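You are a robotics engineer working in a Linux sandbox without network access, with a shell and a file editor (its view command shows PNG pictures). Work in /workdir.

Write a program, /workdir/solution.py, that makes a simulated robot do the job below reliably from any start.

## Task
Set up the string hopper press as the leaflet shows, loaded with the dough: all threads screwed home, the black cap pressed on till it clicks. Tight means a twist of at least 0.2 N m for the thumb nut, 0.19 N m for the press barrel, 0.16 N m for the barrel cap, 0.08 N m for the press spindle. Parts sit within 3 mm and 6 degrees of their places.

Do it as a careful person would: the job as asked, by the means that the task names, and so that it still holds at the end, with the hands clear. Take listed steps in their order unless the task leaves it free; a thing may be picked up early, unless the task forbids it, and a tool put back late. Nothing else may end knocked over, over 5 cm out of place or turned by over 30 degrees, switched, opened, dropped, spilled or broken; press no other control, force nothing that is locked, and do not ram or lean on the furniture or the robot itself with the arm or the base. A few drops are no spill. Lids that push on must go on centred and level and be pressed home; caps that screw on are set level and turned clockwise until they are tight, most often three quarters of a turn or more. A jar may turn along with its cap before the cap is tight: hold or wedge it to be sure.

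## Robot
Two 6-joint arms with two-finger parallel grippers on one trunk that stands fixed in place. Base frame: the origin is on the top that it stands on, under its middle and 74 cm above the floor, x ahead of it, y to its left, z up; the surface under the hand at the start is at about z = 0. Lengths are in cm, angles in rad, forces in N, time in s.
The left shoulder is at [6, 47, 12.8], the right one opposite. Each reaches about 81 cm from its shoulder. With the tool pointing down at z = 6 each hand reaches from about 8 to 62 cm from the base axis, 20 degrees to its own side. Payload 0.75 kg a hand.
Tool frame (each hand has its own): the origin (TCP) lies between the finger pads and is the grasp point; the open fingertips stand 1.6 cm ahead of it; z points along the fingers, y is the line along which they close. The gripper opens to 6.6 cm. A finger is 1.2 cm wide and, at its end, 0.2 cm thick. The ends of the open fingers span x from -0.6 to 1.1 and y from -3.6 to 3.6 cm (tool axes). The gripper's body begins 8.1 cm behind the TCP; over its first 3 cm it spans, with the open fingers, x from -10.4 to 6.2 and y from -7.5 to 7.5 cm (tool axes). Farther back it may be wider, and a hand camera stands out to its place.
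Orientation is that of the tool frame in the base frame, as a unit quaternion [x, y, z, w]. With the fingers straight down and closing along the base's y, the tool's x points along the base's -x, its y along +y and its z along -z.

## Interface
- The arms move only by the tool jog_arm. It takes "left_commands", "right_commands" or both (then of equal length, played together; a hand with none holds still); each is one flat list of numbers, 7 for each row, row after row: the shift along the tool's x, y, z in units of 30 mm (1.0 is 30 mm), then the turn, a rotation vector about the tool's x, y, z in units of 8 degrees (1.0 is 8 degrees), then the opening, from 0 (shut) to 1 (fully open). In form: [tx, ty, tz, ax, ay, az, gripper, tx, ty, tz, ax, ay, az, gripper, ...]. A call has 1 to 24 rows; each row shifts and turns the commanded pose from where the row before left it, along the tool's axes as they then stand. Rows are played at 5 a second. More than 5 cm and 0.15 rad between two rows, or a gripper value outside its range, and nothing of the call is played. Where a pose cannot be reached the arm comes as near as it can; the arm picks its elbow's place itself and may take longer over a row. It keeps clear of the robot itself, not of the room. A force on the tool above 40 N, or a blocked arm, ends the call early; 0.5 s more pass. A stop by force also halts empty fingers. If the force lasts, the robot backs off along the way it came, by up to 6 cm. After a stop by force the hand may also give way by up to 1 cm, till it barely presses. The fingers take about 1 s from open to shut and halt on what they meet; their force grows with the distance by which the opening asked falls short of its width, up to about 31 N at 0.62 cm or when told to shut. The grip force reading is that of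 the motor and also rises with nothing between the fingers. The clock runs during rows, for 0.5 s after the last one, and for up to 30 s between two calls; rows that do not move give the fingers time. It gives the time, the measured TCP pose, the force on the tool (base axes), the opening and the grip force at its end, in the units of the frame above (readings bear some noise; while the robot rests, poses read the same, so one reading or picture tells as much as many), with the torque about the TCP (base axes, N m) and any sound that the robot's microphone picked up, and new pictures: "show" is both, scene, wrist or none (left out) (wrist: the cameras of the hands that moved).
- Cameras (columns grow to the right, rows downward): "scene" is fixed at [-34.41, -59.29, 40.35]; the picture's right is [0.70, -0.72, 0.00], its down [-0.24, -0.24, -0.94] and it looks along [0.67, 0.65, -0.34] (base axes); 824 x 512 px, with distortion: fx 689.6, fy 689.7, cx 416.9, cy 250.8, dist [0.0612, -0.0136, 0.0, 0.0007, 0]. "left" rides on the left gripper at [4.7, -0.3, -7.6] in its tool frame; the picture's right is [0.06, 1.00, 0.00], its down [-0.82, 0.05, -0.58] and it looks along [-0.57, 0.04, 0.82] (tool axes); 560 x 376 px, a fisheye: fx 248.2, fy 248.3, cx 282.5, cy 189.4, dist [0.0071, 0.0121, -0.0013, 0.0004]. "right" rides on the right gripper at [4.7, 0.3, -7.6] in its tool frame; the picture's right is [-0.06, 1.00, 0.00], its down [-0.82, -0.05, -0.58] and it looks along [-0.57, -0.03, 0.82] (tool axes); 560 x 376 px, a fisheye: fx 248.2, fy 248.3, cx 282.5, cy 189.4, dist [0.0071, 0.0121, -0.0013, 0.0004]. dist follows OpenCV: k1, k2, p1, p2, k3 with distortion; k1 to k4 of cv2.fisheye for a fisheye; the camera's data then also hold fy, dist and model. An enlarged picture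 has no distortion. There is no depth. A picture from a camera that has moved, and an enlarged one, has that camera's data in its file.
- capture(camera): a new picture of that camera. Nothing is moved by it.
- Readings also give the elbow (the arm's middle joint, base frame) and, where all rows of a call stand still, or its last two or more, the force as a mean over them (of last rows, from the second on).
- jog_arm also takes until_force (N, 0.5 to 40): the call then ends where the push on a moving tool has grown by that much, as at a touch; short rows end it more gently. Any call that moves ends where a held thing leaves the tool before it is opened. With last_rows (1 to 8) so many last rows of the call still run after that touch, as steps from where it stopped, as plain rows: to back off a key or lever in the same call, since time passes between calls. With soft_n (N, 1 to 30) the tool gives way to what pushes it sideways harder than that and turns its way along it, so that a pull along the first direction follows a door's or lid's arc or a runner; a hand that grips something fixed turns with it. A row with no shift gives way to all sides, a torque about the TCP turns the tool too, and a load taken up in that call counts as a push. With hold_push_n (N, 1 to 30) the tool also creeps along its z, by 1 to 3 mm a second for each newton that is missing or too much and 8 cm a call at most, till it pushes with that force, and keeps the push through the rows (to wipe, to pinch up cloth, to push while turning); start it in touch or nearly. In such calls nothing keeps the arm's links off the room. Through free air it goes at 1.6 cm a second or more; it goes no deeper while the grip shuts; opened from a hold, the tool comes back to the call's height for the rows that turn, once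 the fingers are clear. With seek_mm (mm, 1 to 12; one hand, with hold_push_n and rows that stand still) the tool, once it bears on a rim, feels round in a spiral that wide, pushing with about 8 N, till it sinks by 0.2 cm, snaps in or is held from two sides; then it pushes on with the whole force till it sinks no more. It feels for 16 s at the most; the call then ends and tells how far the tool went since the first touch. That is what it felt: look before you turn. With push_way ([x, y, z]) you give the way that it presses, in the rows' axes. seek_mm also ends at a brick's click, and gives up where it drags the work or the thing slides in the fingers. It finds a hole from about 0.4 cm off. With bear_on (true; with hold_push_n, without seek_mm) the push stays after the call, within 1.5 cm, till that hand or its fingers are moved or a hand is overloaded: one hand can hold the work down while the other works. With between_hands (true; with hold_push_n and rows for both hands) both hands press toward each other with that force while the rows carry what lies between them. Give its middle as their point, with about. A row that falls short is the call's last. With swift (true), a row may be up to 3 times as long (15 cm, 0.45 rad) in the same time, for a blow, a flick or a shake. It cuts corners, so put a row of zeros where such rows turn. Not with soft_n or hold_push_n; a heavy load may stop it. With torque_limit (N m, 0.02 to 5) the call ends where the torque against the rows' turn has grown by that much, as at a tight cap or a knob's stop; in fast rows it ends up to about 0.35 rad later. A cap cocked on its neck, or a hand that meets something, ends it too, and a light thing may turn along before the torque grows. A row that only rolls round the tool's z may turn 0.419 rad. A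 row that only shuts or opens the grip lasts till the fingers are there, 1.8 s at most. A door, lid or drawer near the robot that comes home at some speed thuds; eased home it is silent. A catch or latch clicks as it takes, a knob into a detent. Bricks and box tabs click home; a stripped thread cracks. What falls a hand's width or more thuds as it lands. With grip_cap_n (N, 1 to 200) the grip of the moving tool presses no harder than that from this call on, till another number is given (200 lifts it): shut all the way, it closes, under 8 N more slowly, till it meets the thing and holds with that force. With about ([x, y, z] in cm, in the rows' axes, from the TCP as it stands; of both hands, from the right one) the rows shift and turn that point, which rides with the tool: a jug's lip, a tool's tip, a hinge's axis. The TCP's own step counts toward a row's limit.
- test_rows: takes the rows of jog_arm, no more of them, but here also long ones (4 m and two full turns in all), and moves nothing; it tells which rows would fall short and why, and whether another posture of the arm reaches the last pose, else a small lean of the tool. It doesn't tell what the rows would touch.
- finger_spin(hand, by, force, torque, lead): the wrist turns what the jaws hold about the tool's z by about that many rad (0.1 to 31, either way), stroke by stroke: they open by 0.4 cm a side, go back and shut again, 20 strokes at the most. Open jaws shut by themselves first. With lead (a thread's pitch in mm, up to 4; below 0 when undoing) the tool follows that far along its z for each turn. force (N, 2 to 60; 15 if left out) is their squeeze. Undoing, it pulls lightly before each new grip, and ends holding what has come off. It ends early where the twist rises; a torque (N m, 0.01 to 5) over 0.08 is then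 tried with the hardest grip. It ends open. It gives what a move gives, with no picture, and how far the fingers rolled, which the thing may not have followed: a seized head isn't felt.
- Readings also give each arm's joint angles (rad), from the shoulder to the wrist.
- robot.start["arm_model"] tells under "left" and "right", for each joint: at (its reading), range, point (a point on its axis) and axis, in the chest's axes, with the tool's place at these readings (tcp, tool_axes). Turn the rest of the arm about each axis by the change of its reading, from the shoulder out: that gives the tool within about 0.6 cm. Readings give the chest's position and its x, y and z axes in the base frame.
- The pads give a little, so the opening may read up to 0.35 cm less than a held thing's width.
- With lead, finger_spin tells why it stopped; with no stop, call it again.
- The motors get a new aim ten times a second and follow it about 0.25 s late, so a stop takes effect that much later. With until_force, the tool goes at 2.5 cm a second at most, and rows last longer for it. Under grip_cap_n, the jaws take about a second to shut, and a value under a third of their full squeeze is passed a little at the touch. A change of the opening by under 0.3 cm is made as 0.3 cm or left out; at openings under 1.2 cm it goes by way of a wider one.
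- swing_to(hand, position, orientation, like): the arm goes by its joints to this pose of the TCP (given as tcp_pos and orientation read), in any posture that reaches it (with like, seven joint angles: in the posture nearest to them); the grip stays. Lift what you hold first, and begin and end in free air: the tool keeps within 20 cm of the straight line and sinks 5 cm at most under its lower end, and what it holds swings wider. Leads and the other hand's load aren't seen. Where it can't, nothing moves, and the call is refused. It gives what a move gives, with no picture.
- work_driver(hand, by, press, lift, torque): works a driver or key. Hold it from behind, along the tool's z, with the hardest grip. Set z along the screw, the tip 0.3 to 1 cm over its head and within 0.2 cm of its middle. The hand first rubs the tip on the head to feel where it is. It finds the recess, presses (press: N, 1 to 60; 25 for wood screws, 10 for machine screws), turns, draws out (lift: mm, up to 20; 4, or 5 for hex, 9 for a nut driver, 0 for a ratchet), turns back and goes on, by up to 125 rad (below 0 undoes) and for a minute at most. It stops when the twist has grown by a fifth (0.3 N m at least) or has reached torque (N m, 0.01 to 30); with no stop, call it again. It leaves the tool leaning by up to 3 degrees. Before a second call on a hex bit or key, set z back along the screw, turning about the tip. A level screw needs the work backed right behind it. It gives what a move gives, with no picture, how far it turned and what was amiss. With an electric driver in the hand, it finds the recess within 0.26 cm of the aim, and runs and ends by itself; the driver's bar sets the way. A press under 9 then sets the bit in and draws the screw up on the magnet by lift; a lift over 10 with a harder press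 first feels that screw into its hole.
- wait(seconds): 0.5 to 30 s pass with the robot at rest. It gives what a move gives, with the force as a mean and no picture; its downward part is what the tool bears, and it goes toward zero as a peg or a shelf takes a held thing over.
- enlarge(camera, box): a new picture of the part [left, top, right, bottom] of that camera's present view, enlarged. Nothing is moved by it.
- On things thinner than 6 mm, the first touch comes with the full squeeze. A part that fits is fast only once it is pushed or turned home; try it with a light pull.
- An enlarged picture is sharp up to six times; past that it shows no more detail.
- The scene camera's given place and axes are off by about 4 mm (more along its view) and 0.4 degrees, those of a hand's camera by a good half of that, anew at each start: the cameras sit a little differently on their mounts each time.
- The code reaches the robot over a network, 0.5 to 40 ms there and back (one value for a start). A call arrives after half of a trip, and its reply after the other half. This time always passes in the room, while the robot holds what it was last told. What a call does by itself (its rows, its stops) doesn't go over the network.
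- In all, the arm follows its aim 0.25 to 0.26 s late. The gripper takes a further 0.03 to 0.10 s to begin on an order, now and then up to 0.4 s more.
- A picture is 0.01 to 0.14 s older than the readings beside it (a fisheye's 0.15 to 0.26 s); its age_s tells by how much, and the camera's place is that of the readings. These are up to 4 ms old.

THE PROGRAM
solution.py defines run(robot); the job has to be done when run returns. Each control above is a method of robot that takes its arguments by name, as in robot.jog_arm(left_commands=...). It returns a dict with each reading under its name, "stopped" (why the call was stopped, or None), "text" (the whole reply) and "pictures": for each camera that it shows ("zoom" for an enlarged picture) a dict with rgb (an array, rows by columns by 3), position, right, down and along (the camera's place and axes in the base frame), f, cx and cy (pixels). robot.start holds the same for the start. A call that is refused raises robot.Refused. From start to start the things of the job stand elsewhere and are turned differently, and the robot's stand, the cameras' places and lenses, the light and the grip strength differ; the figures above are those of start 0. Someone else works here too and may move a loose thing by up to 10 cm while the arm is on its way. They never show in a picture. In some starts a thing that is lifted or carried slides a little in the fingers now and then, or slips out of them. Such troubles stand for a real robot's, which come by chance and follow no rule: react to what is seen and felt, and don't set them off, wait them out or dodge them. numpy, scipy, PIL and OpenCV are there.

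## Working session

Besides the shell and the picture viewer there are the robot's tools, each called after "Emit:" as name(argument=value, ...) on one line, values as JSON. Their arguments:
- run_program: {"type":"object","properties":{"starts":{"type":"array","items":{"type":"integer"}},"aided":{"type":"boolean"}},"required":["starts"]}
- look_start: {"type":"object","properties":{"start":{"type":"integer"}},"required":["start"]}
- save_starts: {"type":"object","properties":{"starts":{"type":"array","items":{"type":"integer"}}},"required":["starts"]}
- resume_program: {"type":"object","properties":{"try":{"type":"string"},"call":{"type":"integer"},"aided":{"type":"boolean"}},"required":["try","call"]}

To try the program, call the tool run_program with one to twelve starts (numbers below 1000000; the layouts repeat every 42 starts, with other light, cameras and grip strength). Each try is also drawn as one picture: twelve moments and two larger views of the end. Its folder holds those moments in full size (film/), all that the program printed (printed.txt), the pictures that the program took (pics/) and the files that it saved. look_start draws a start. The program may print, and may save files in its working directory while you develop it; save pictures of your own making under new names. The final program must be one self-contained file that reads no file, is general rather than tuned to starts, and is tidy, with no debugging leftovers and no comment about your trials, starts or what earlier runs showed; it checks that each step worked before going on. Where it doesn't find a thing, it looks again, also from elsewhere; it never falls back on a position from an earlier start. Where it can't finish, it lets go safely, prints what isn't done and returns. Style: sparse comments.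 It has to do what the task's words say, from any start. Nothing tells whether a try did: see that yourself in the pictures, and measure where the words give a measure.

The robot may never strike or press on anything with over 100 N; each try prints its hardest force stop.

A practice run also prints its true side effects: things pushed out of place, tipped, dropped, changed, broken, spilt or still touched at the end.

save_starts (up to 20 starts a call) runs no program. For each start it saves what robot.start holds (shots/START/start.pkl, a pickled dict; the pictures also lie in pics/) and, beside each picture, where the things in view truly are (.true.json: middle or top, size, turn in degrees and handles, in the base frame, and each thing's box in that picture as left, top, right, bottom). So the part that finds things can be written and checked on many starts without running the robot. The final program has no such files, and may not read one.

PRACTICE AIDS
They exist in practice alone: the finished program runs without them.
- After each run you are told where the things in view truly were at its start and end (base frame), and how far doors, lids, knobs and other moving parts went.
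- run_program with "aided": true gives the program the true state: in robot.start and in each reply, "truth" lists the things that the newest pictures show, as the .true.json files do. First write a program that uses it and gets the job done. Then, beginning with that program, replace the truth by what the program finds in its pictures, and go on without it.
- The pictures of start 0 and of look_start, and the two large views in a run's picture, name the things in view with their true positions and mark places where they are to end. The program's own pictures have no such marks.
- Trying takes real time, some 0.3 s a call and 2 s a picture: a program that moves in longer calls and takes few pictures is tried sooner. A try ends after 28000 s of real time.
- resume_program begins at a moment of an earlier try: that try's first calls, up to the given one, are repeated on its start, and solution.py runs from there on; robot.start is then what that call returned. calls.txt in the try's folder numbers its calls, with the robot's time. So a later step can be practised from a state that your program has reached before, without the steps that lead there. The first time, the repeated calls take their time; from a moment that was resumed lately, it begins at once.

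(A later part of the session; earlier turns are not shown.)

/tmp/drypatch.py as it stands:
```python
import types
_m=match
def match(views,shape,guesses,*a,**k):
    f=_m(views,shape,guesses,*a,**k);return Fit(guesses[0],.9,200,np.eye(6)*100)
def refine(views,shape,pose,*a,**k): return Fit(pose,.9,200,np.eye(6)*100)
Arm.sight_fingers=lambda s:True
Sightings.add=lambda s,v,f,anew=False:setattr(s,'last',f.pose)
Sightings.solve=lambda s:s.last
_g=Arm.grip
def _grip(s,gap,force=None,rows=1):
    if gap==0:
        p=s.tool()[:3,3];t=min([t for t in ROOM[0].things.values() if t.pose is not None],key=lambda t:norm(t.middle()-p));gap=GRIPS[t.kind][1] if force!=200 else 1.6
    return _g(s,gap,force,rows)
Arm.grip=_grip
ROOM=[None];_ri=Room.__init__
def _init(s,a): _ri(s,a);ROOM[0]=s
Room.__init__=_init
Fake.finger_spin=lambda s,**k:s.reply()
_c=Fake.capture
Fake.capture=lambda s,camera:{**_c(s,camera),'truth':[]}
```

```bash
cd /workdir && cat src/g_spot.py; cat dev/dry.py; cat dev/all.sh
```

```text
# ---------------------------------------------------------------- finding things

Patch = namedtuple("Patch", "wide pixels place colours whole")
WORK_AREA = Block((-3, -54, -9), (62, 65, 9))


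def find_boards(views):
    """Where the two pale boards lie, to which the rest of the furniture belongs."""
    grid = np.mgrid[0:68:0.4, -60:68:0.4, 0.8:1].transpose(1, 2, 3, 0)[:, :, 0]
    slopes = np.zeros(grid.shape[:2] + (2,))
    for view in views:
        light, seen = view.sample(view.light(1.0)[1], grid)
        light[~seen | (norm(grid - view.pose[:3, 3], axis=2) > 2.5 * view.pose[2, 3])] = np.nan
        slopes += np.nan_to_num(np.clip(np.dstack(np.gradient(light)), -0.25, 0.25))
    slopes = cv2.GaussianBlur(slopes, (0, 0), 1.0)
    shifts, best = np.mgrid[-35:25, -45:35].reshape(2, -1).T, (-np.inf, None)
    rims = [np.linspace(square(1), np.roll(square(1), -1, 0), 21, axis=1) * (b.high - b.low)[:2] / 2
            + (b.high + b.low)[:2] / 2 for b in BOARDS]
    points, inward = np.concatenate(rims).reshape(-1, 2), np.tile(np.repeat([(0, -1), (1, 0), (0, 1), (-1, 0)], 21, 0), (2, 1))
    for yaw in np.arange(-8, 8.1, 1) * DEG:
        R = about_z(yaw)[:2, :2]
        cells = np.round((points @ R.T - grid[0, 0, :2]) / 0.4).astype(int) + shifts[:, None]
        cells = np.clip(cells, 0, np.array(grid.shape[:2]) - 1)
        score = (slopes[cells[..., 0], cells[..., 1]] * (inward @ R.T)).sum((1, 2)) * (1 - abs(yaw))
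        if score.max() > best[0]:
            best = score.max(), shift(*shifts[score.argmax()] * 0.4) @ spin(yaw)
    anchor, boards = best[1], Shape(*BOARDS, colour="white")
    return refine(views, boards, anchor, belief(anchor, (1, 1, 0.01), (1e-4, 1e-4, 0.03)), 6.0, finest=1.5).pose


def fit_boards(room, views):
    """Measures each board by itself, in the views of the arm on its side."""
    for k, (arm, board) in enumerate(zip(room.arms, BOARDS)):
        middle = frame(p=(board.low + board.high) / 2)
        shape, guess = Shape((board, inverse(middle)), colour="white"), room.boards[k] @ middle
        prior = belief(guess, (1.5, 1.5, 0.05), (0.002, 0.002, 0.05))
        fit = max((refine([view for view in views if view.arm is arm], shape, guess, prior, slack, finest=1.5)
                   for slack in (7.0, 14.0, 24.0)), key=Fit.merit)
        note("board", arm, fit, guess)
        if fit.score > 0.45 and fit.count > 200:
            room.boards[k] = fit.pose @ inverse(middle)


def floor_height(room, points):
    """The height of the wood under some points, and which wood it is: table, board or base."""
    flat = np.reshape(points, (-1, 3)) * (1, 1, 0) + 0.45 * Z
    wood = 1 * (Shape(*zip(BOARDS, room.boards)).distance(flat) < 0)
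    wood[PLATE_SOLID.distance(carry(inverse(room.base), flat)) < 0] = 2
    return np.array([0, 0.9, PLATE])[wood], wood


def strangeness(room, view, known):
    """How far each pixel's hue is from that of the woods round it; zero where nothing is sought."""
    r, g, b = view.light(0.8)
    hue, pixels = cv2.merge([r - g, g - b]), np.indices(r.shape)[::-1].reshape(2, -1).T
    ground, eye = view.ground(pixels, 0.9), view.pose[:3, 3]
    sought = (view.free.ravel() > 0) & (norm(ground - eye, axis=1) < 2.0 * eye[2]) & view.shows(pixels, 0)
    view.inner = cv2.erode(np.uint8(sought.reshape(r.shape)), np.ones((9, 9), np.uint8)) > 0
    sought &= WORK_AREA.distance(carry(inverse(room.anchor), ground)) < 0
    sought[sought] = known.first_hit(eye, ground[sought] - eye) > 1.1
    sought = cv2.erode(sought.reshape(r.shape).astype(np.uint8), np.ones((5, 5), np.uint8)) > 0
    wood, far = floor_height(room, ground)[1].reshape(r.shape), np.full(r.shape, 9.0)
    for k in range(3):
        own = sought & (wood == k)
        if own.sum() > 300:
            woody = own & (hue[..., 0] > 0.06) & (hue[..., 0] < 0.65) & (hue[..., 1] < 0.8)
            usual = np.median(hue[woody if woody.any() else own], 0)
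            for _ in range(3):
                weight = np.float32(own * np.exp(-(norm(hue - usual, axis=2) / 0.1) ** 2))[..., None]
                total = cv2.blur(cv2.blur(np.dstack([hue * weight, weight]), (41, 41)), (41, 41))
                usual = (total[..., :2] + 0.01 * usual) / (total[..., 2:] + 0.01)
            near = cv2.dilate(np.uint8(wood == k), np.ones((25, 25), np.uint8)) > 0
            far = np.where(near, np.minimum(far, norm(hue - usual, axis=2) / (0.3 + norm(usual, axis=2))), far)
    return np.where(sought & (far < 9), far, 0)


def patches(room, view, known):
    """Patches of a wide view that are neither wood nor anything known."""
    strange, (r, g, b), found = strangeness(room, view, known), view.light(0.8), []
    brush = cv2.getStructuringElement(cv2.MORPH_ELLIPSE, (int(0.3 * view.f[0] / view.pose[2, 3]) * 2 + 1,) * 2)
    mask = cv2.morphologyEx(np.uint8(strange > 0.2), cv2.MORPH_OPEN, np.ones((2, 2), np.uint8))
    view.strange = cv2.morphologyEx(cv2.morphologyEx(mask, cv2.MORPH_CLOSE, brush), cv2.MORPH_OPEN, brush)
    count, labels = cv2.connectedComponents(cv2.morphologyEx(view.strange, cv2.MORPH_CLOSE, brush))
    for k in range(1, count):
        own = labels == k
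        pixels = np.argwhere(own)[:, ::-1]
        place = view.ground(pixels.mean(0), 2.0)
        area = len(pixels) * (norm(place - view.pose[:3, 3]) / view.f[0]) ** 2
        if area > 1.2 and (strange[own] > 0.27).mean() * area > 0.6:
            warm, yellow = (r - g)[own], (g - b)[own]
            shares = {"brass": (yellow > 0.5) & (warm < 0.6), "red": warm > 0.6, "plain": (warm < 0.25) & (yellow < 0.25)}
            found.append(Patch(view, pixels, place, {name: share.mean() * area for name, share in shares.items()},
                               view.inner[own].all()))
    return found


# each kind's hue and the least area of it (square cm), its tilts at rest on level ground, and its other likely tilts
Look = namedtuple("Look", "hue least resting leaning step")
LOOKS = {
    **{name: Look("brass", 0.5, [0], [14, 28], 18) for name in NESTS},
    "steel disc": Look("plain", 2, [0, 180], [12, 24, 36], 15), "saucer": Look("plain", 8, [0, 180], [8, 16], 10),
    "bridge": Look("brass", 8, [0], [0], 6), "nut": Look("brass", 0.3, [0, 90, 180], [15, 32, 50, 70, 110, 160], 18),
    "dough": Look("plain", 2, [0, 90], [15, 45, 60, 75], 15), "barrel": Look("brass", 8, [0, 93.6, 180], [12, 72, 84, 104], 12),
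    "piston": Look("brass", 0.3, [0, 90, 129], [14, 28, 42], 15), "cap": Look("brass", 0.8, [0, 90, 134, 180], [12, 24], 15),
    "spindle": Look("brass", 0.8, [80.5], [60, 70, 92, 104], 9), "wheel": Look("red", 4, [0, 180], [14], 15),
    "black cap": Look("plain", 0.5, [0, 90, 180], [18, 35, 55, 72, 110], 20),
}
OUTLINES = {kind: surface_balls(shape, 0.5)[:, :3] for kind, shape in SHAPES.items()}


def attitudes(kind, tilts):
    step = LOOKS[kind].step
    turns = np.arange(0, 360 / FOLDS[kind], min(step, 15)) if kind in FOLDS and kind != "spindle" else [0]
    return [turn(heading(a) * t * DEG) @ about_z(b * DEG) for t in tilts for b in turns
            for a in np.linspace(0, 2 * np.pi, max(1, int(360 / step * np.sin(t * DEG))), endpoint=False)]


def oddness(room, kind, pose):
    """How unlikely it is that a part lies like this."""
    slant = min(tilt(pose), np.pi - tilt(pose)) / DEG if kind == "dough" else tilt(pose) / DEG
    middle = carry(pose, SHAPES[kind].middle)
    ledge = np.ptp(floor_height(room, middle + 1.2 * (carry(pose, OUTLINES[kind]) - middle))[0]) > 0
    leaning = abs(np.subtract(LOOKS[kind].resting, slant)).min() > 3
    return leaning * (0.02 if ledge else 0.12) + 0.15 * (slant > 115 or slant > 60 and kind in ("piston", "cap"))


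def worth(fit):
    return (fit.score - 0.1) * (min(fit.count, 400) / 200) ** 0.3


def at_scale(view, point, scale):
    """The view made smaller, to no less than `scale` pixels a cm at a point."""
    return view.reduced(max(1, int(view.f[0] / norm(point - view.pose[:3, 3]) / scale)))


def proposals(views, kind, place, reach, accept=lambda R: True, others=None):
    """Fits of a kind of part in all its likely attitudes; `place` gives its middle for each of them."""
    shape, look, found = SHAPES[kind], LOOKS[kind], []
    for tilts, give in ((look.resting, 0.01), (look.leaning, 0.15)):
        guesses = [frame(R, place(R) - R @ shape.middle) for R in attitudes(kind, tilts) if accept(R)]
        for view in views if guesses else []:
            middle = carry(guesses[0], shape.middle)
            small = at_scale(view, middle, max(34 / shape.radius, 6))
            pixels = reach * small.f[0] / norm(middle - view.pose[:3, 3])
            for start, guess in search(small, shape, guesses, pixels, None, 2, 3, 4.0):
                found.append(refine([at_scale(v, middle, 20) for v in views], shape, start.pose,
                                    belief(guess, (3, 3, 0.4), (give, give, 0.15), np.eye(3)), 4.0, others, guess, 4.0))
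    return found


def covered(patch, shape, pose):
    """The share of a shape's image that is not wood, and the pixels of the patch that this image covers."""
    wide = patch.wide
    corners = wide.project(carry(pose, shape.corners))
    grid = np.stack(np.meshgrid(*np.linspace(corners.min(0), corners.max(0), 28).T), -1).reshape(-1, 2)
    grid = grid[wide.shows(grid)].round().astype(int)
    rays = wide.rays_out(np.r_[grid, patch.pixels[::len(patch.pixels) // 300 + 1]]) @ pose[:3, :3]
    hit = np.isfinite(shape.first_hit(carry(inverse(pose), wide.pose[:3, 3]), rays))
    inside = grid[hit[:len(grid)]]
    return wide.strange[inside[:, 1], inside[:, 0]].sum() / (len(inside) + 1), hit[len(grid):]


def candidates(room, patch, view, kinds):
    """The few parts and poses that look most like one patch."""
    floor, middle, found = floor_height(room, patch.place)[0][0], patch.pixels.mean(0), []
    spread = norm(patch.wide.ground(patch.pixels, 2.0) - patch.place, axis=1).max()
    for kind in kinds:
        shape, own = SHAPES[kind], []
        if patch.colours[LOOKS[kind].hue] >= LOOKS[kind].least:
            place = lambda R: patch.wide.ground(middle, floor + 0.1 - ((OUTLINES[kind] - shape.middle) @ R[2]).min())
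            for fit in proposals([view], kind, place, max(1.2, spread - 0.5 * shape.radius)):
                filled, claim = covered(patch, shape, fit.pose)
                own.append((worth(fit) + 0.5 * (filled + claim.mean()) - oddness(room, kind, fit.pose), kind, fit.pose))
        found += sorted(own, key=lambda c: -c[0])[:2]
    return sorted(found, key=lambda c: -c[0])[:6]


def identify(room, looks, kinds):
    """Weighs each candidate against all close-ups of its place; returns the kinds and poses that explain them best."""
    weighed = []
    for value, kind, pose in [c for look in looks for c in candidates(room, *look, sorted(set(kinds)))]:
        shape, values, claims, poses = SHAPES[kind], [], {}, []
        middle = carry(pose, shape.middle)
        for k, (patch, view) in enumerate(looks if value > 0.7 else []):
            if norm(patch.place - middle) < 9 and view.shows(view.project(middle)) and covered(patch, shape, pose)[1].any():
                fit = refine([at_scale(view, middle, 20)], shape, pose, belief(pose, 0.25, 0.02), 7.0, spacing=4.0)
                filled, claims[k] = covered(patch, shape, fit.pose)
                values.append(worth(fit) + 0.5 * (filled + claims[k].mean()))
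                poses.append(difference(fit.pose, pose))
        if values:
            value = (np.mean(values) + np.median(values)) / 2 - 0.08 / len(values) - oddness(room, kind, pose)
            weighed.append((value, kind, stepped(pose, np.mean(poses, 0)), claims))
    wanted, taken, found = list(kinds), {}, []
    for value, kind, pose, claims in sorted(weighed, key=lambda c: -c[0]):
        shared = np.mean([(claim & taken.get(k, False)).sum() / (claim.sum() + 1) for k, claim in claims.items()])
        if kind in wanted and value > 0.95 and shared < 0.4:
            wanted.remove(kind)
            taken.update({k: claim | taken.get(k, False) for k, claim in claims.items()})
            found.append((kind, pose, value))
    return found


class Finder:
    STATIONS = [(17, 22), (37, 33), (22, -19), (39, -27), (36, 3), (14, 33), (30, -38), (30, 46), (46, -10), (15, -5)]

    def __init__(self, room, eyes):
        self.room, self.eyes, self.views = room, eyes, deque(maxlen=12)

    def rolled(self, arm, q, rolls):
        """Goes to the same place with the wrist rolled to each angle in turn, where there is room."""
        room = self.room
        for roll in rolls:
            joints = np.r_[q[:5], roll]
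            if room.clearance(arm, joints, room.body(arm), room.solids())[0] > 1.2 and room.allowed(arm, joints, 1.0):
                room.travel(arm, joints)
                arm.rest()
                yield roll

    def over(self, point, height):
        """The nearer free arm that can look down on a point, and its joints."""
        for arm in sorted(self.room.arms, key=lambda arm: norm(arm.shoulder - point)):
            if not arm.load:
                self.room.make_way(arm)
                arm.grip(WIDEST)
                q = vantage(self.room, arm, point, (0, 0, height), (0, 15, 30, 45))
                if q is not None:
                    return arm, q
        return None, None

    def find_base(self, near, yaws):
        """Looks round over a place, and over others beside it, for the base with all that sits on it."""
        shape, steps, views = self.room.assembly()[1], np.linspace(-12, 12, 6), []
        guesses = [shift(near[0] + x, near[1] + y) @ spin(yaw) for x in steps for y in steps for yaw in yaws]
        for offset in ((0, 0), (-7, 5), (6, -5)):
            arm, q = self.over(np.r_[np.add(near[:2], offset), 0], max(24, shape.high[2] + 6))
            fits = []
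            for _ in self.rolled(arm, q, np.array([2.1, 0, -2.1]) * np.sign(arm.q[5])) if arm else []:
                views.append(arm.picture())
                fits.append(match(views[-1:], shape, guesses, 1.4, 0.1, keep=10))
                note("base", arm, fits[-1], guesses[0])
                if fits[-1].score > 0.6 and fits[-1].count > 200:
                    break
            best = max(fits, key=Fit.merit, default=Fit(None))
            if best.score > 0.4:
                self.room.set_base(best.pose)
                self.eyes.base_lost = False
                return views
        raise Trouble("the base is nowhere to be seen")

    def scan(self, place, height, looks):
        """Looks round from over a place and takes a close-up of each patch that is not known."""
        room, first = self.room, len(looks)
        arm, q = self.over(np.r_[place[:2], 0], height)
        known = Shape(*room.fixed(), *[piece for piece in room.loose() if piece[0] is not PLATE_SOLID.pieces[0][0]])
        for _ in self.rolled(arm, q, np.array([2.1, 0, -2.1]) * np.sign(arm.q[5])) if arm else []:
            wide = arm.picture()
            self.views.append(wide)
            for patch in patches(room, wide, known):
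                near = [k for k, (old, _) in enumerate(looks) if norm(old.place - patch.place) < 3]
                poor = [k for k in near if not looks[k][0].whole]
                fresh = not near or patch.whole and len(near) - len(poor) < 3 and all(k in poor for k in near if k >= first)
                if fresh and norm(patch.place - wide.pose[:3, 3]) < 1.55 * wide.pose[2, 3]:
                    rim = wide.ground(cv2.convexHull(np.int32(patch.pixels))[:, 0], 2.0)
                    looks.append((patch, arm.picture(rim, 14)))

    def name(self, looks, things):
        whole = [look for look in looks if look[0].whole
                 or not any(other.whole and norm(other.place - look[0].place) < 4 for other, _ in looks)]
        found = identify(self.room, whole, [thing.kind for thing in things])
        note("found", self.room.arms[0], found, whole)
        for kind, pose, _ in found:
            next(thing for thing in things if thing.kind == kind and thing.pose is None).pose = pose
        return [look[0].place for look in whole
                if all(norm(carry(pose, SHAPES[kind].middle) - look[0].place) > SHAPES[kind].radius * 0.5 for kind, pose, _ in found)]

    def lost(self):
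        return [thing for thing in self.room.things.values()
                if thing.pose is None and all(arm.load is not thing for arm in self.room.arms)]

    def survey(self):
        """Finds all loose parts anew; where one is missing, looks again from elsewhere."""
        for thing in self.room.things.values():
            if thing.seat is None:
                thing.lose()
        stations = carry(self.room.anchor, np.c_[self.STATIONS, np.zeros(len(self.STATIONS))])
        for places, height in ((stations[:4], 26), (stations[4:7], 22), (stations[7:], 24)):
            looks = []
            for place in places if self.lost() else []:
                self.scan(place, height, looks)
            if height == 26:
                fit_boards(self.room, self.views)
            odd, looks = self.name(looks, self.lost()), []
            for k, place in enumerate(odd if self.lost() else []):
                if all(norm(place - other) > 12 for other in odd[:k]):
                    self.scan(place, 18, looks)
            self.name(looks, self.lost())
        self.room.make_way(None)

    def look_for(self, thing):
        """Searches round the place where a part last was, and then everywhere."""
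        thing.lose()
        for offsets, height in (([(-5, -3), (6, 4)], 20), ([(8, -9), (-6, 10)], 26)):
            looks = []
            for offset in offsets:
                self.scan(thing.last[:2] + offset, height, looks)
            self.name(looks, [thing])
            if thing.pose is not None:
                return self.room.make_way(None)
        self.survey()
        if thing.pose is None:
            raise Trouble(f"the {thing.name} is nowhere to be seen")

    def study(self, thing):
        """Measures from two sides how a part lies."""
        room, shape, middle, axis = self.room, thing.shape, thing.middle(), thing.pose[:3, 2]
        arm, q = self.over(middle, 4 + 1.3 * shape.radius)
        rolls = [q[5], wrap(q[5] + np.pi) * 0.93] if arm else []
        views = [self.eyes.close_up(arm, shape, thing.pose, 1.5) for _ in self.rolled(arm, q, rolls)]
        if views:
            small, others = [at_scale(view, middle, 20) for view in views], self.eyes.cover([thing])
            value = lambda fit: worth(fit) - oddness(room, thing.kind, fit.pose)
            fits = proposals(views, thing.kind, lambda R: middle, 1.2, lambda R: abs(R[:, 2] @ axis) > 0.6, others)
            fits = sorted(fits, key=value)[-2:] + [match(small, shape, [thing.pose], 0.5, 0.1, others)]
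            fit = max((polish(small, shape, fit, fit.pose, 0.5, (0.15, 0.15, 1.0), others) for fit in fits), key=value)
            if tilt(fit.pose) < 4 * DEG:
                fit.pose = righted(fit.pose, shape.middle)
            note("study " + thing.name, arm, fit, thing.pose, small[0], shape, others, views)
            if fit.score < thing.proof():
                raise Trouble(f"the {thing.name} is not where it was")
            thing.pose = fit.pose
        room.make_way(None)

    def locate(self, thing):
        """Makes sure of how a part lies, searching for it where it has gone."""
        if thing.pose is not None:
            try:
                return self.study(thing)
            except Trouble:
                thing.searches += 1
        self.look_for(thing)
        self.study(thing)
import sys;sys.path.insert(0,'/workdir/dev')
from fake import *
os.makedirs('/tmp/w',exist_ok=True);os.chdir('/tmp/w')
for f in sorted(glob.glob('/workdir/src/*.py')): exec(compile(open(f).read(),f,'exec'))
for f in ['dev/aid.py','dev/drypatch.py']+sys.argv[2:]: exec(compile(open('/workdir/'+f).read(),f,'exec'))
for n in map(int,sys.argv[1].split(',')):
    LOG=open(f'/tmp/w/log{n}.txt','w',buffering=1);TRUTH.clear()
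    r=Fake(n);t=time.time();run(r);print('start',n,'sim',round(r.t),'calls',r.calls,'pics',r.pictures,'cpu',round(time.time()-t,1),flush=True)
cd /workdir; L=${1:-0,1,2,3,4,5,6,7,8,9}; M=${2:-10,11,12,13,14,15,16,17,18,19}
python dev/dry.py $L > /tmp/d1.txt & python dev/dry.py $M > /tmp/d2.txt; wait
for n in $(echo $L,$M | tr , ' '); do grep -E -B1 "relay|TROUBLE|GAVE|Error|invented|station|study views" /tmp/w/log$n.txt | grep -v "^--" | sed "s/^ *[0-9]* #[0-9]* //; s/ cpu.*//; s/SAVED //" | cut -c1-70 | uniq | head -7 | tr '\n' '|' | sed "s/^./$n: &/; s/|$/\n/"; done
```

```bash
cd /workdir && cat dev/aid.py dev/drypatch.py; cat src/c_parts.py; cat build.py
```

```text
# ---- development aids (never part of the final file)
import pickle, time, sys, traceback, resource
KINDS={"steel saucer":"saucer","press bridge":"bridge","steel disc":"steel disc","star disc":"star disc","ribbon disc":"ribbon disc","noodle disc":"noodle disc",
 "dough roll":"dough","press piston":"piston","hand wheel":"wheel","thumb nut":"nut","press barrel":"barrel","barrel cap":"cap","press spindle":"spindle","wheel cap":"black cap","press base":"base"}
LOG=open('log.txt','w',buffering=1);np.set_printoptions(precision=2,suppress=True,linewidth=250)
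NOW=dict(t=0,n=0,job=None);TRUTH={};DUMP=True
def log(*a): print('%5.0f #%d'%(NOW['t'],NOW['n']),*a,file=LOG)
def take_truth(T):
    for t in T or []:
        k=KINDS.get(t['name'])
        if k=='nut':
            L=TRUTH.setdefault(k,[]);d=[norm(np.subtract(u['centre'],t['centre'])) for u in L]
            if len(L)<2 and min(d+[9])>1: L.append(t)
            else: L[int(np.argmin(d))]=t
        elif k: TRUTH[k]=[t]
def versus(kind,pose):
    if kind not in TRUTH: return ''
    m=carry(pose,SHAPES[kind].middle if kind!='base' else (0,0,4.5));t=min(TRUTH[kind],key=lambda t:norm(m-t['centre']))
    y=''
    if (kind in FOLDS or kind=='base') and t['tilt']<3: y=' dyaw %.0f'%wrap(np.arctan2(pose[1,0],pose[0,0])/DEG-t['yaw'],360/FOLDS.get(kind,1))
    return 'ERR %s tilt %.0f/%d%s'%(m-t['centre'],tilt(pose)/DEG,t['tilt'],y)
_call=Arm.call
def _logged(self,name,**k):
    r=_call(self,name,**k);NOW['n']+=1;NOW['t']=r.get('time_s',NOW['t']);take_truth(r.get('truth'))
    t=r['text']
    if NOW['t']-NOW.setdefault('t0',NOW['t'])>CAP: raise RuntimeError('time cap')
    if name=='test_rows': NOW['tests']=NOW.get('tests',0)+1
    if r['stopped'] and 'torque grew' not in r['stopped'] or 'as far as' in t or 'heard' in t: log('  !!',(r['stopped'] or '')[:90],[l for l in t.split('\n') if l.startswith('heard') or 'as far' in l])
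    return r
Arm.call=_logged
def dstr(A,B,axes=None):
    d=difference(A,B);R=np.eye(3) if axes is None else axes[:3,:3];return '%s %s'%(d[:3]@R,(d[3:]@R/DEG).round(1))
def bare_view(v):
    d=dict(v.__dict__);d['arm']=v.arm.hand;return d
def note(what,arm,*a):
    if what=='found':
        for kind,pose,value in a[0]: log('found',kind,'%.2f'%value,carry(pose,SHAPES[kind].middle).round(),versus(kind,pose))
        if DUMP and a[1]:
            room=NOW['job'].room;W={id(p.wide):bare_view(p.wide) for p,_ in a[1]}
            pickle.dump(dict(anchor=room.anchor,boards=room.boards,base=room.base,truth=TRUTH,lost=[t.kind for t in NOW['job'].finder.lost()]+[k for k,_,_ in a[0]],wides=W,
               looks=[(id(p.wide),tuple(p)[1:],bare_view(v)) for p,v in a[1]]),open('looks_%04d.pkl'%NOW['n'],'wb'))
        log('looks',len(a[1]),'cpu %.0f'%time.process_time())
    elif what=='TROUBLE': log('TROUBLE',a[0][:110])
    elif what in('relay','verify'): log(what,arm.hand[0],*a)
    elif isinstance(a[0],Fit):
        kind=what.replace('study ','').replace('seat ','').replace('first ','').replace('second ','');kind='base' if kind in('station','study') else kind
        log(what,arm.hand[0],'%.2f n%d'%(a[0].score,a[0].count),dstr(a[0].pose,a[1],arm.tool() if what.startswith('held') else None),versus(kind,a[0].pose))
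        if len(a)>2:
            im=a[2].rgb.copy();im[a[2].free==0]//=2
            for P,c in((a[1],(255,0,255)),(a[0].pose,(0,255,0))):
                for u in outline(a[2],a[3],P,7.,*a[4:5])[1]: cv2.circle(im,tuple(int(x*16) for x in u),14,c,-1,cv2.LINE_AA,4)
            cv2.putText(im,'%d %s %.2f'%(NOW['n'],what,a[0].score),(4,22),0,.8,(255,255,255),2)
            f='fit_%04d.jpg'%NOW['n'];cv2.imwrite(f.replace('.jpg','b.jpg') if os.path.exists(f) else f,im[...,::-1])
            if DUMP and what!='mate': pickle.dump(dict(what=what,pose=a[0].pose,guess=a[1],tool=arm.tool(),truth=TRUTH.get(kind),view=bare_view(a[2]),views=[bare_view(v) for v in a[5]] if len(a)>5 else None),open('fit_%04d.pkl'%NOW['n'],'wb'))
    elif not isinstance(a[0],np.ndarray): log(what,np.array(a,float),'z %.2f q5 %.2f T %.2f gap %.2f sq %.0f'%(arm.tool()[2,3],arm.q[5],arm.twist,arm.gap,arm.squeeze),arm.force.round())
    else: log(what,arm.hand[0],'off',dstr(arm.tool(),a[0]),'gap %.2f sq %.1f F'%(arm.gap,arm.squeeze),arm.force.round(),*a[1:])
class Proxy:
    def __init__(s,r,start=None): s.r=r;s.Refused=r.Refused;s.start=start or r.start
    def __getattr__(s,n): return getattr(s.r,n)
def save(job,tag):
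    S=dict(n=NOW['n'],base=job.room.base,anchor=job.room.anchor,boards=job.room.boards,things={n:{k:v for k,v in t.__dict__.items() if k not in('shape','grip')} for n,t in job.room.things.items()},
      arms=[dict(bracket=a.bracket,faults=a.faults,aim=a.aim,drift=a.drift,synced=a.synced,opening=a.opening,load=a.load and a.load.name,q=a.q,gap=a.gap) for a in job.arms],start=job.first)
    pickle.dump(S,open('state_%s.pkl'%tag.replace(' ','_'),'wb'));log('SAVED',tag,'tests',NOW.get('tests'),'cpu %.0f rss %d'%(time.process_time(),resource.getrusage(0).ru_maxrss/1e3))
def restore(robot,run,tag):
    S=pickle.load(open(f'/workdir/runs/{run}/state_{tag.replace(" ","_")}.pkl','rb'))
    job=Job(Proxy(robot,S['start']));job.first=S['start'];room=job.room;room.base,room.anchor,room.unseen=S['base'],S['anchor'],[];room.boards=S.get('boards',[S['anchor']]*2);NOW['n']=S['n']
    for n,d in S['things'].items(): t=room.things[n]=Thing(n,d['kind']);t.__dict__.update(d)
    for a,d in zip(job.arms,S['arms']):
        a.__dict__.update(d);a.load=room.things.get(d['load'])
        if type(robot).__name__=='Fake': robot.k[a.hand].q=a.q;robot.put(a.hand,a.bare(a.aim)[0]);robot.state[a.hand+'_finger_gap']=a.gap
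        else: a.read(robot.start)
    return job
CAP=2700;RESUME=None;UNTIL=None;SKIP=()
def run(robot):
    try:
        left=[s for s in STEPS if s.name not in SKIP];take_truth(robot.start.get('truth'))
        if RESUME:
            NOW['job']=job=restore(robot,*RESUME);left=left[[s.name for s in left].index(RESUME[1]) if RESUME[1]!='base' else 0:]
        else:
            NOW['job']=job=Job(robot);job.first=dict(robot.start)
            job.persist(lambda doubt: job.get_bearings(), 3)
            log('anchor',job.room.anchor[:2,3],'yaw %.1f'%(job.room.anchor[1,0]/DEG),'bridge',[t['centre'] for t in TRUTH.get('bridge',[])],'lost',[t.name for t in job.finder.lost()]);save(job,'base')
        if UNTIL=='base': return
        try:
            if not RESUME or RESUME[1]=='base': job.persist(lambda doubt: bring_base(job.room,job.eyes), 4)
            while left and left[0].name!=UNTIL:
                log('=====',left[0].name);save(job,left[0].name)
                job.persist(lambda doubt: job.attempt(left[0], doubt), 8);left.pop(0)
            log('DONE')
        except Trouble as e: log('GAVE UP',e);print('gave up',left[0].name)
        job.finish()
    except Exception: log(traceback.format_exc());print('crash')
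CALLS=[]
_send=Arm.call
def _rec(self,name,**k):
    aim=self.aim;r=_send(self,name,**k)
    if name in('jog_arm','swing_to'): CALLS.append((NOW['n'],self.hand,sys._getframe(2).f_code.co_name,aim,self.q,self.force,self.drift.copy(),self.gap))
    return r
Arm.call=_rec
_save=save
def save(job,tag): _save(job,tag);pickle.dump(CALLS,open('calls.pkl','wb'))
_holds=Hands.holds
def _hl(s,arm,grip):
    ok=_holds(s,arm,grip)
    if not ok and DUMP:
        cv2.imwrite('fit_%04d.jpg'%(NOW['n']+1),arm.picture(around(arm.tool()[:3,3],4)).rgb[...,::-1]);log('not held: gap',arm.gap)
    return ok
Hands.holds=_hl
_note0=note
def note(what,arm,*a):
    if what=='tighten' and DUMP and TRUTH:
        arm.picture();t=min(TRUTH[arm.load.kind],key=lambda t:norm(arm.tool()[:3,3]-t['centre']));a+=(t['yaw'],TRUTH['base'][0]['yaw'])
    _note0(what,arm,*a)
DUMP=False
def match(views,shape,guesses,*a,**k): return Fit(guesses[0],.9,200,np.eye(6)*100)
def refine(views,shape,pose,*a,**k): return Fit(pose,.9,200,np.eye(6)*100)
_note=note
def note(what,arm,*a):
    if what in('TROUBLE','relay'): _note(what,arm,*a)
Arm.sight_fingers=lambda s:True
Sightings.add=lambda s,v,f,anew=False:setattr(s,'last',f.pose)
Sightings.solve=lambda s:s.last
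def true_pose(t):
    k=KINDS[t['name']];R=turn(Z*t['yaw']*DEG)
    if k=='base': return frame(R,[*t['centre'][:2],0])
    c=np.array(t['centre'],float)
    if t['tilt']>45: return frame(R@turn(X*t['tilt']*DEG),c-R@turn(X*t['tilt']*DEG)@SHAPES[k].middle)
    return frame(R,c-R@SHAPES[k].middle)
def _fb(s,near,yaws): s.room.set_base(true_pose(TRUTH['base'][0]));return []
Finder.find_base=_fb
def find_boards(views): return shift(*np.round((np.array(TRUTH['bridge'][0]['centre'][:2])-(46,37.5))/5)*5)
def _survey(s):
    for t in s.room.things.values():
        L=TRUTH.get(t.kind)
        if L: t.pose=true_pose(L[-1 if 'second' in t.name else 0]) if len(L)>('second' in t.name) else None
        if t.pose is None: t.pose=s.room.anchor@shift(30+5*('second' in t.name),30,.9);log('invented',t.name)
    for p in carry(s.room.anchor,np.c_[s.STATIONS,np.zeros(len(s.STATIONS))])[:4]:
        arm,q=s.over(p,26)
        n=len(list(s.rolled(arm,q,np.array([2.1,0,-2.1])*np.sign(arm.q[5])))) if arm else 0
        if n<3: log('station',p,'rolls',n)
Finder.survey=_survey
def polish(views,shape,fit,*a): return fit
CAP=1e9
def proposals(views,*a):
    if len(views)<2: log('study views',len(views))
    return []
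def _look(s,t):
    if t.pose is None: raise Trouble('lost')
Finder.look_for=_look
_g=Arm.grip
def _grip(s,gap,force=None,rows=1):
    if gap==0:
        p=s.tool()[:3,3];t=min([t for t in NOW['job'].room.things.values() if t.pose is not None],key=lambda t:norm(carry(t.pose,(0,0,t.grip.height))-p)-4.4*(t.kind=='saucer' and t.seat is None));gap=t.grip.width if force!=200 else 1.6
    return _g(s,gap,force,rows)
Arm.grip=_grip
def _stroke(s,arm,sink):
    arm.roll(1-arm.q[5]);arm.line(moved(arm.tool(),-THREADS[arm.load.kind].length*Z));arm.load.turns+=20;return True
Hands.stroke=_stroke
Hands.tighten=lambda s,arm,t:1
Hands.press=lambda s,arm:None


# ---------------------------------------------------------------- the kit (cm)

PLATE, POST_TOP, STUD_TOP, POST_SPAN = 2.2, 7.0, 9.0, 7.2
AXIS = shift(0, 2.9, 0)
POSTS = [AXIS @ shift(side * POST_SPAN) for side in (-1, 1)]
NESTS = {name: shift(x, -5.7, PLATE) for name, x in (("star disc", -6.6), ("ribbon disc", 0), ("noodle disc", 6.6))}


def ring(r):
    return Lathe([(r, 0), (r + 0.335, 0), (r + 0.335, 0.275), (r + 0.29, 0.275), (r, 0.03)], faint=range(5))


POST = Lathe([(0, PLATE), (1.29, PLATE), (1.29, 2.5), (0.79, 2.78), (0.79, POST_TOP), (0.36, POST_TOP),
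              (0.36, 8.9), (0.3, STUD_TOP), (0, STUD_TOP)], faint=(2, 5, 6))
FITTINGS = ([(ring(2.115), M) for M in NESTS.values()] + [(ring(3.718), AXIS @ shift(z=PLATE))]
            + [(POST, M) for M in POSTS])
BASE = Shape(*FITTINGS, colour="brass")
PLATE_SOLID = Shape(Block((-10.5, -9.4, 0), (10.5, 9.4, PLATE)))


def circle(r, at=(0, 0), count=24):
    a = np.arange(count) * 2 * np.pi / count
    return np.c_[np.cos(a), np.sin(a)] * r + at


def figure(corners, z):
    return Wire(np.c_[corners, np.full(len(corners), z)][np.r_[:len(corners), 0]])


def square(half):
    return half * np.array([(1, 1), (-1, 1), (-1, -1), (1, -1)])


CUP = Lathe([(0, 0), (1.92, 0), (2.0, 0.08), (2.0, 1.08), (1.79, 1.08), (1.79, 0.28), (0, 0.28)], faint=[1])
STAR = circle(1, count=12) * np.tile([[1.17], [0.504]], (6, 1))
SLOT = square(1) * (1.105, 0.135) + (0, 0.4)
SHAPES = {
    "star disc": Shape(CUP, figure(STAR, 0.3), colour="brass"),
    "ribbon disc": Shape(CUP, figure(SLOT, 0.3), figure(-SLOT, 0.3), colour="brass"),
    "noodle disc": Shape(CUP, *[figure(circle(0.36, at), 0.3) for at in circle(0.88, count=3)], colour="brass"),
    "steel disc": Shape(CUP),
    "saucer": Shape(Lathe([(0, 0), (3.31, 0), (4.37, 1.13), (4.6, 2.0), (4.49, 2.0), (4.27, 1.17), (3.25, 0.1), (0, 0.1)],
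                          faint=(2, 5))),
    "bridge": Shape(Block((-8.8, -2.79, 0), (8.8, 2.79, 0.48)),
                    Lathe([(1.74, 0.48), (2.51, 0.48), (2.51, 1.41), (2.2, 1.41), (2.08, 1.29), (2.08, 0.91), (1.74, 0.91)],
                          faint=(0, 4, 5)),
                    *[figure(circle(0.47, (x, 0)), 0.48) for x in (-POST_SPAN, POST_SPAN)], colour="brass"),
    "nut": Shape(Lathe([(0.55, 0), (0.79, 0), (0.79, 0.6), (1.4, 0.6), (1.4, 1.8), (0.416, 1.8), (0.416, 0.13)]),
                 colour="brass"),
    "dough": Shape(Lathe([(0, 0), (1.35, 0), (1.62, 0.15), (1.7, 0.5), (1.7, 4.3), (1.62, 4.65), (1.35, 4.8), (0, 4.8)],
                         faint=range(8)), colour="white"),
    "barrel": Shape(Lathe([(2.59, 0), (2.85, 0), (2.85, 1.41), (2.4, 1.41), (2.4, 8.54), (2.2, 8.54), (2.09, 8.4),
                           (2.09, 1.0), (2.59, 1.0)]), colour="brass"),
    "piston": Shape(Lathe([(0, 0), (1.83, 0), (2.01, 0.19), (2.01, 1.23), (0.7, 1.23), (0.7, 2.83), (0, 2.83)],
                          faint=(1, 2)), colour="brass"),
    "cap": Shape(Lathe([(2.5, 0), (2.85, 0), (2.85, 1.72), (1.3, 1.72), (1.3, 3.32), (0.93, 3.32), (0.735, 3.12),
                        (0.735, 1.1), (2.5, 1.1)]), colour="brass"),
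    "spindle": Shape(Lathe([(0, 0), (0.47, 0), (0.675, 0.2), (0.675, 4.37), (1.38, 4.37), (1.38, 5.77), (0, 5.77)]),
                     Block((-0.48, -0.48, 5.77), (0.48, 0.48, 7.33)),
                     Lathe([(0, 7.33), (0.295, 7.33), (0.295, 8.13), (0.17, 8.28), (0, 8.28)]), colour="brass"),
    "wheel": Shape(Lathe(circle(0.48, (3.62, 0.5), 16)), Lathe([(0, 0), (1.305, 0), (1.305, 1.56), (0, 1.56)]),
                   Block((-3.2, -0.29, 0.26), (3.2, 0.29, 0.68)), Block((-0.29, -3.2, 0.26), (0.29, 3.2, 0.68)),
                   figure(square(0.543), 1.56), colour="red"),
    "black cap": Shape(Lathe([(0.36, 0), (1.0, 0), (1.0, 1.31), (0.7, 1.62), (0, 1.62), (0, 1.1), (0.36, 1.1)]),
                       colour="black"),
}
FOLDS = {"star disc": 6, "ribbon disc": 2, "noodle disc": 3, "bridge": 2, "spindle": 4, "wheel": 4}
import glob,sys
def text(skip=()):
    return ''.join(open(f).read() for f in sorted(glob.glob('/workdir/src/*.py')) if not any(s in f for s in skip))
if __name__=='__main__':
    t=text()
    for extra in sys.argv[1:]: t+='\n\n'+open(extra).read()
    open('/workdir/solution.py','w').write(t); compile(t,'solution.py','exec'); print(len(t.splitlines()),'lines')
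```

```bash
cd /workdir && grep -n -B3 -A12 "relay" /tmp/w/log15.txt | cut -c1-200 | head -60; ls runs | tail -10; cat dev/fake.py | head -120
```

```text
26-  786 #6202 SAVED cap tests 1631 cpu 54 rss 212
27-  858 #6265 ===== spindle
28-  858 #6265 SAVED spindle tests 1631 cpu 54 rss 212
29:  896 #6286 relay r [ 40. -40.   0.] [0. 0. 1.] black cap (0.8, 0.8, 2.0, 0.45, 31, 1.3, False)
30:  953 #6329 relay r [ 40. -40.   0.] [0. 0. 1.] black cap (0.8, 0.8, 2.0, 0.45, 31, 1.3, False)
31: 1010 #6373 relay r [ 40. -40.   0.] [0. 0. 1.] black cap (0.8, 0.8, 2.0, 0.45, 31, 1.3, False)
32: 1065 #6413 relay r [ 40. -40.   0.] [0. 0. 1.] black cap (0.8, 0.8, 2.0, 0.45, 31, 1.3, False)
33: 1119 #6453 relay r [ 40. -40.   0.] [0. 0. 1.] black cap (0.8, 0.8, 2.0, 0.45, 31, 1.3, False)
34: 1173 #6493 relay r [ 40. -40.   0.] [0. 0. 1.] black cap (0.8, 0.8, 2.0, 0.45, 31, 1.3, False)
35- 1193 #6513 TROUBLE the spindle could not be brought to the press
36: 1227 #6533 relay r [ 40. -40.   0.] [0. 0. 1.] black cap (0.8, 0.8, 2.0, 0.45, 31, 1.3, False)
37: 1281 #6573 relay r [ 40. -40.   0.] [0. 0. 1.] black cap (0.8, 0.8, 2.0, 0.45, 31, 1.3, False)
38: 1335 #6613 relay r [ 40. -40.   0.] [0. 0. 1.] black cap (0.8, 0.8, 2.0, 0.45, 31, 1.3, False)
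39: 1389 #6653 relay r [ 40. -40.   0.] [0. 0. 1.] black cap (0.8, 0.8, 2.0, 0.45, 31, 1.3, False)
40: 1443 #6693 relay r [ 40. -40.   0.] [0. 0. 1.] black cap (0.8, 0.8, 2.0, 0.45, 31, 1.3, False)
41: 1497 #6733 relay r [ 40. -40.   0.] [0. 0. 1.] black cap (0.8, 0.8, 2.0, 0.45, 31, 1.3, False)
42- 1518 #6753 TROUBLE the spindle could not be brought to the press
43: 1551 #6773 relay r [ 40. -40.   0.] [0. 0. 1.] black cap (0.8, 0.8, 2.0, 0.45, 31, 1.3, False)
44: 1606 #6813 relay r [ 40. -40.   0.] [0. 0. 1.] black cap (0.8, 0.8, 2.0, 0.45, 31, 1.3, False)
45: 1660 #6853 relay r [ 40. -40.   0.] [0. 0. 1.] black cap (0.8, 0.8, 2.0, 0.45, 31, 1.3, False)
46: 1714 #6893 relay r [ 40. -40.   0.] [0. 0. 1.] black cap (0.8, 0.8, 2.0, 0.45, 31, 1.3, False)
47: 1768 #6933 relay r [ 40. -40.   0.] [0. 0. 1.] black cap (0.8, 0.8, 2.0, 0.45, 31, 1.3, False)
48: 1822 #6973 relay r [ 40. -40.   0.] [0. 0. 1.] black cap (0.8, 0.8, 2.0, 0.45, 31, 1.3, False)
49- 1843 #6993 TROUBLE the spindle could not be brought to the press
50: 1876 #7013 relay r [ 40. -40.   0.] [0. 0. 1.] black cap (0.8, 0.8, 2.0, 0.45, 31, 1.3, False)
51: 1930 #7053 relay r [ 40. -40.   0.] [0. 0. 1.] black cap (0.8, 0.8, 2.0, 0.45, 31, 1.3, False)
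52: 1984 #7093 relay r [ 40. -40.   0.] [0. 0. 1.] black cap (0.8, 0.8, 2.0, 0.45, 31, 1.3, False)
53: 2038 #7133 relay r [ 40. -40.   0.] [0. 0. 1.] black cap (0.8, 0.8, 2.0, 0.45, 31, 1.3, False)
54: 2092 #7173 relay r [ 40. -40.   0.] [0. 0. 1.] black cap (0.8, 0.8, 2.0, 0.45, 31, 1.3, False)
55: 2147 #7213 relay r [ 40. -40.   0.] [0. 0. 1.] black cap (0.8, 0.8, 2.0, 0.45, 31, 1.3, False)
56- 2167 #7233 TROUBLE the spindle could not be brought to the press
57: 2201 #7253 relay r [ 40. -40.   0.] [0. 0. 1.] black cap (0.8, 0.8, 2.0, 0.45, 31, 1.3, False)
58: 2255 #7293 relay r [ 40. -40.   0.] [0. 0. 1.] black cap (0.8, 0.8, 2.0, 0.45, 31, 1.3, False)
59: 2309 #7333 relay r [ 40. -40.   0.] [0. 0. 1.] black cap (0.8, 0.8, 2.0, 0.45, 31, 1.3, False)
60: 2363 #7373 relay r [ 40. -40.   0.] [0. 0. 1.] black cap (0.8, 0.8, 2.0, 0.45, 31, 1.3, False)
61: 2417 #7413 relay r [ 40. -40.   0.] [0. 0. 1.] black cap (0.8, 0.8, 2.0, 0.45, 31, 1.3, False)
62: 2471 #7453 relay r [ 40. -40.   0.] [0. 0. 1.] black cap (0.8, 0.8, 2.0, 0.45, 31, 1.3, False)
63- 2492 #7473 TROUBLE the spindle could not be brought to the press
64: 2525 #7493 relay r [ 40. -40.   0.] [0. 0. 1.] black cap (0.8, 0.8, 2.0, 0.45, 31, 1.3, False)
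65: 2579 #7533 relay r [ 40. -40.   0.] [0. 0. 1.] black cap (0.8, 0.8, 2.0, 0.45, 31, 1.3, False)
66: 2633 #7573 relay r [ 40. -40.   0.] [0. 0. 1.] black cap (0.8, 0.8, 2.0, 0.45, 31, 1.3, False)
67: 2687 #7613 relay r [ 40. -40.   0.] [0. 0. 1.] black cap (0.8, 0.8, 2.0, 0.45, 31, 1.3, False)
68: 2742 #7653 relay r [ 40. -40.   0.] [0. 0. 1.] black cap (0.8, 0.8, 2.0, 0.45, 31, 1.3, False)
69: 2796 #7693 relay r [ 40. -40.   0.] [0. 0. 1.] black cap (0.8, 0.8, 2.0, 0.45, 31, 1.3, False)
70- 2816 #7713 TROUBLE the spindle could not be brought to the press
71: 2850 #7733 relay r [ 40. -40.   0.] [0. 0. 1.] black cap (0.8, 0.8, 2.0, 0.45, 31, 1.3, False)
72: 2904 #7773 relay r [ 40. -40.   0.] [0. 0. 1.] black cap (0.8, 0.8, 2.0, 0.45, 31, 1.3, False)
73: 2958 #7813 relay r [ 40. -40.   0.] [0. 0. 1.] black cap (0.8, 0.8, 2.0, 0.45, 31, 1.3, False)
74: 3012 #7853 relay r [ 40. -40.   0.] [0. 0. 1.] black cap (0.8, 0.8, 2.0, 0.45, 31, 1.3, False)
75: 3066 #7893 relay r [ 40. -40.   0.] [0. 0. 1.] black cap (0.8, 0.8, 2.0, 0.45, 31, 1.3, False)
76: 3120 #7933 relay r [ 40. -40.   0.] [0. 0. 1.] black cap (0.8, 0.8, 2.0, 0.45, 31, 1.3, False)
77- 3141 #7953 TROUBLE the spindle could not be brought to the press
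78: 3174 #7973 relay r [ 40. -40.   0.] [0. 0. 1.] black cap (0.8, 0.8, 2.0, 0.45, 31, 1.3, False)
79: 3228 #8013 relay r [ 40. -40.   0.] [0. 0. 1.] black cap (0.8, 0.8, 2.0, 0.45, 31, 1.3, False)
80: 3283 #8053 relay r [ 40. -40.   0.] [0. 0. 1.] black cap (0.8, 0.8, 2.0, 0.45, 31, 1.3, False)
81: 3337 #8093 relay r [ 40. -40.   0.] [0. 0. 1.] black cap (0.8, 0.8, 2.0, 0.45, 31, 1.3, False)
82: 3391 #8133 relay r [ 40. -40.   0.] [0. 0. 1.] black cap (0.8, 0.8, 2.0, 0.45, 31, 1.3, False)
83: 3445 #8173 relay r [ 40. -40.   0.] [0. 0. 1.] black cap (0.8, 0.8, 2.0, 0.45, 31, 1.3, False)
84- 3466 #8193 TROUBLE the spindle could not be brought to the press
85- 3466 #8193 GAVE UP the spindle could not be brought to the press
025_start2
026_start15
027_start1
027_start12
027_start15
027_start20
027_start21
027_start4
027_start5
027_start9
from lib import *
class Fake:
    """kinematic stand-in: follows rows exactly, pictures are those of the start"""
    class Refused(Exception): pass
    def __init__(s,n):
        s.start=pickle.load(open(f'/workdir/shots/{n}/start.pkl','rb'));s.start['truth']=truth(n)
        s.state=dict(s.start);s.t=0;s.calls=0;s.pictures=0
        s.k={h:Arm(s,h,[]) for h in('left','right')};s.cmd={h:a.tool() for h,a in s.k.items()}
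    def put(s,h,M):
        a=s.k[h];q,ok=a.solve(M);lo,hi=a.play(q);q=a.q=np.clip(a.q,q-hi,q-lo);s.cmd[h]=M
        s.state[h+'_joint angles']=np.insert(q*a.signs,2,0);s.state[h+'_tcp_pos']=a.bare(q)[0][:3,3]
    def reply(s,**k): s.calls+=1;return {**s.state,'stopped':None,'text':'','time_s':s.t,**k}
    def jog_arm(s,left_commands=None,right_commands=None,**o):
        for h,c in(('left',left_commands),('right',right_commands)):
            if c is None: continue
            M=s.cmd[h]
            for r in np.reshape(c,(-1,7)): M=M@frame(turn(r[3:6]*8*DEG),r[:3]*3);s.t+=.2;s.put(h,M)
            s.state[h+'_finger_gap']=r[6]*6.6
        s.t+=.5;return s.reply()
    def swing_to(s,hand,position,orientation,like=None):
        s.put(hand,frame(Rotation.from_quat(orientation).as_matrix(),position));s.t+=.8;return s.reply()
    def test_rows(s,**k): return s.reply(text='every row is in reach')
    def capture(s,camera): s.pictures+=1;return s.reply(pictures={camera:s.start['pictures'][camera]})
    def enlarge(s,camera,box): s.pictures+=1;return s.reply(pictures={'zoom':s.start['pictures'][camera]})
def rig(n):
    r=Fake(n);arms=[];arms+=[Arm(r,h,arms) for h in('left','right')];return r,arms,Room(arms)
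```

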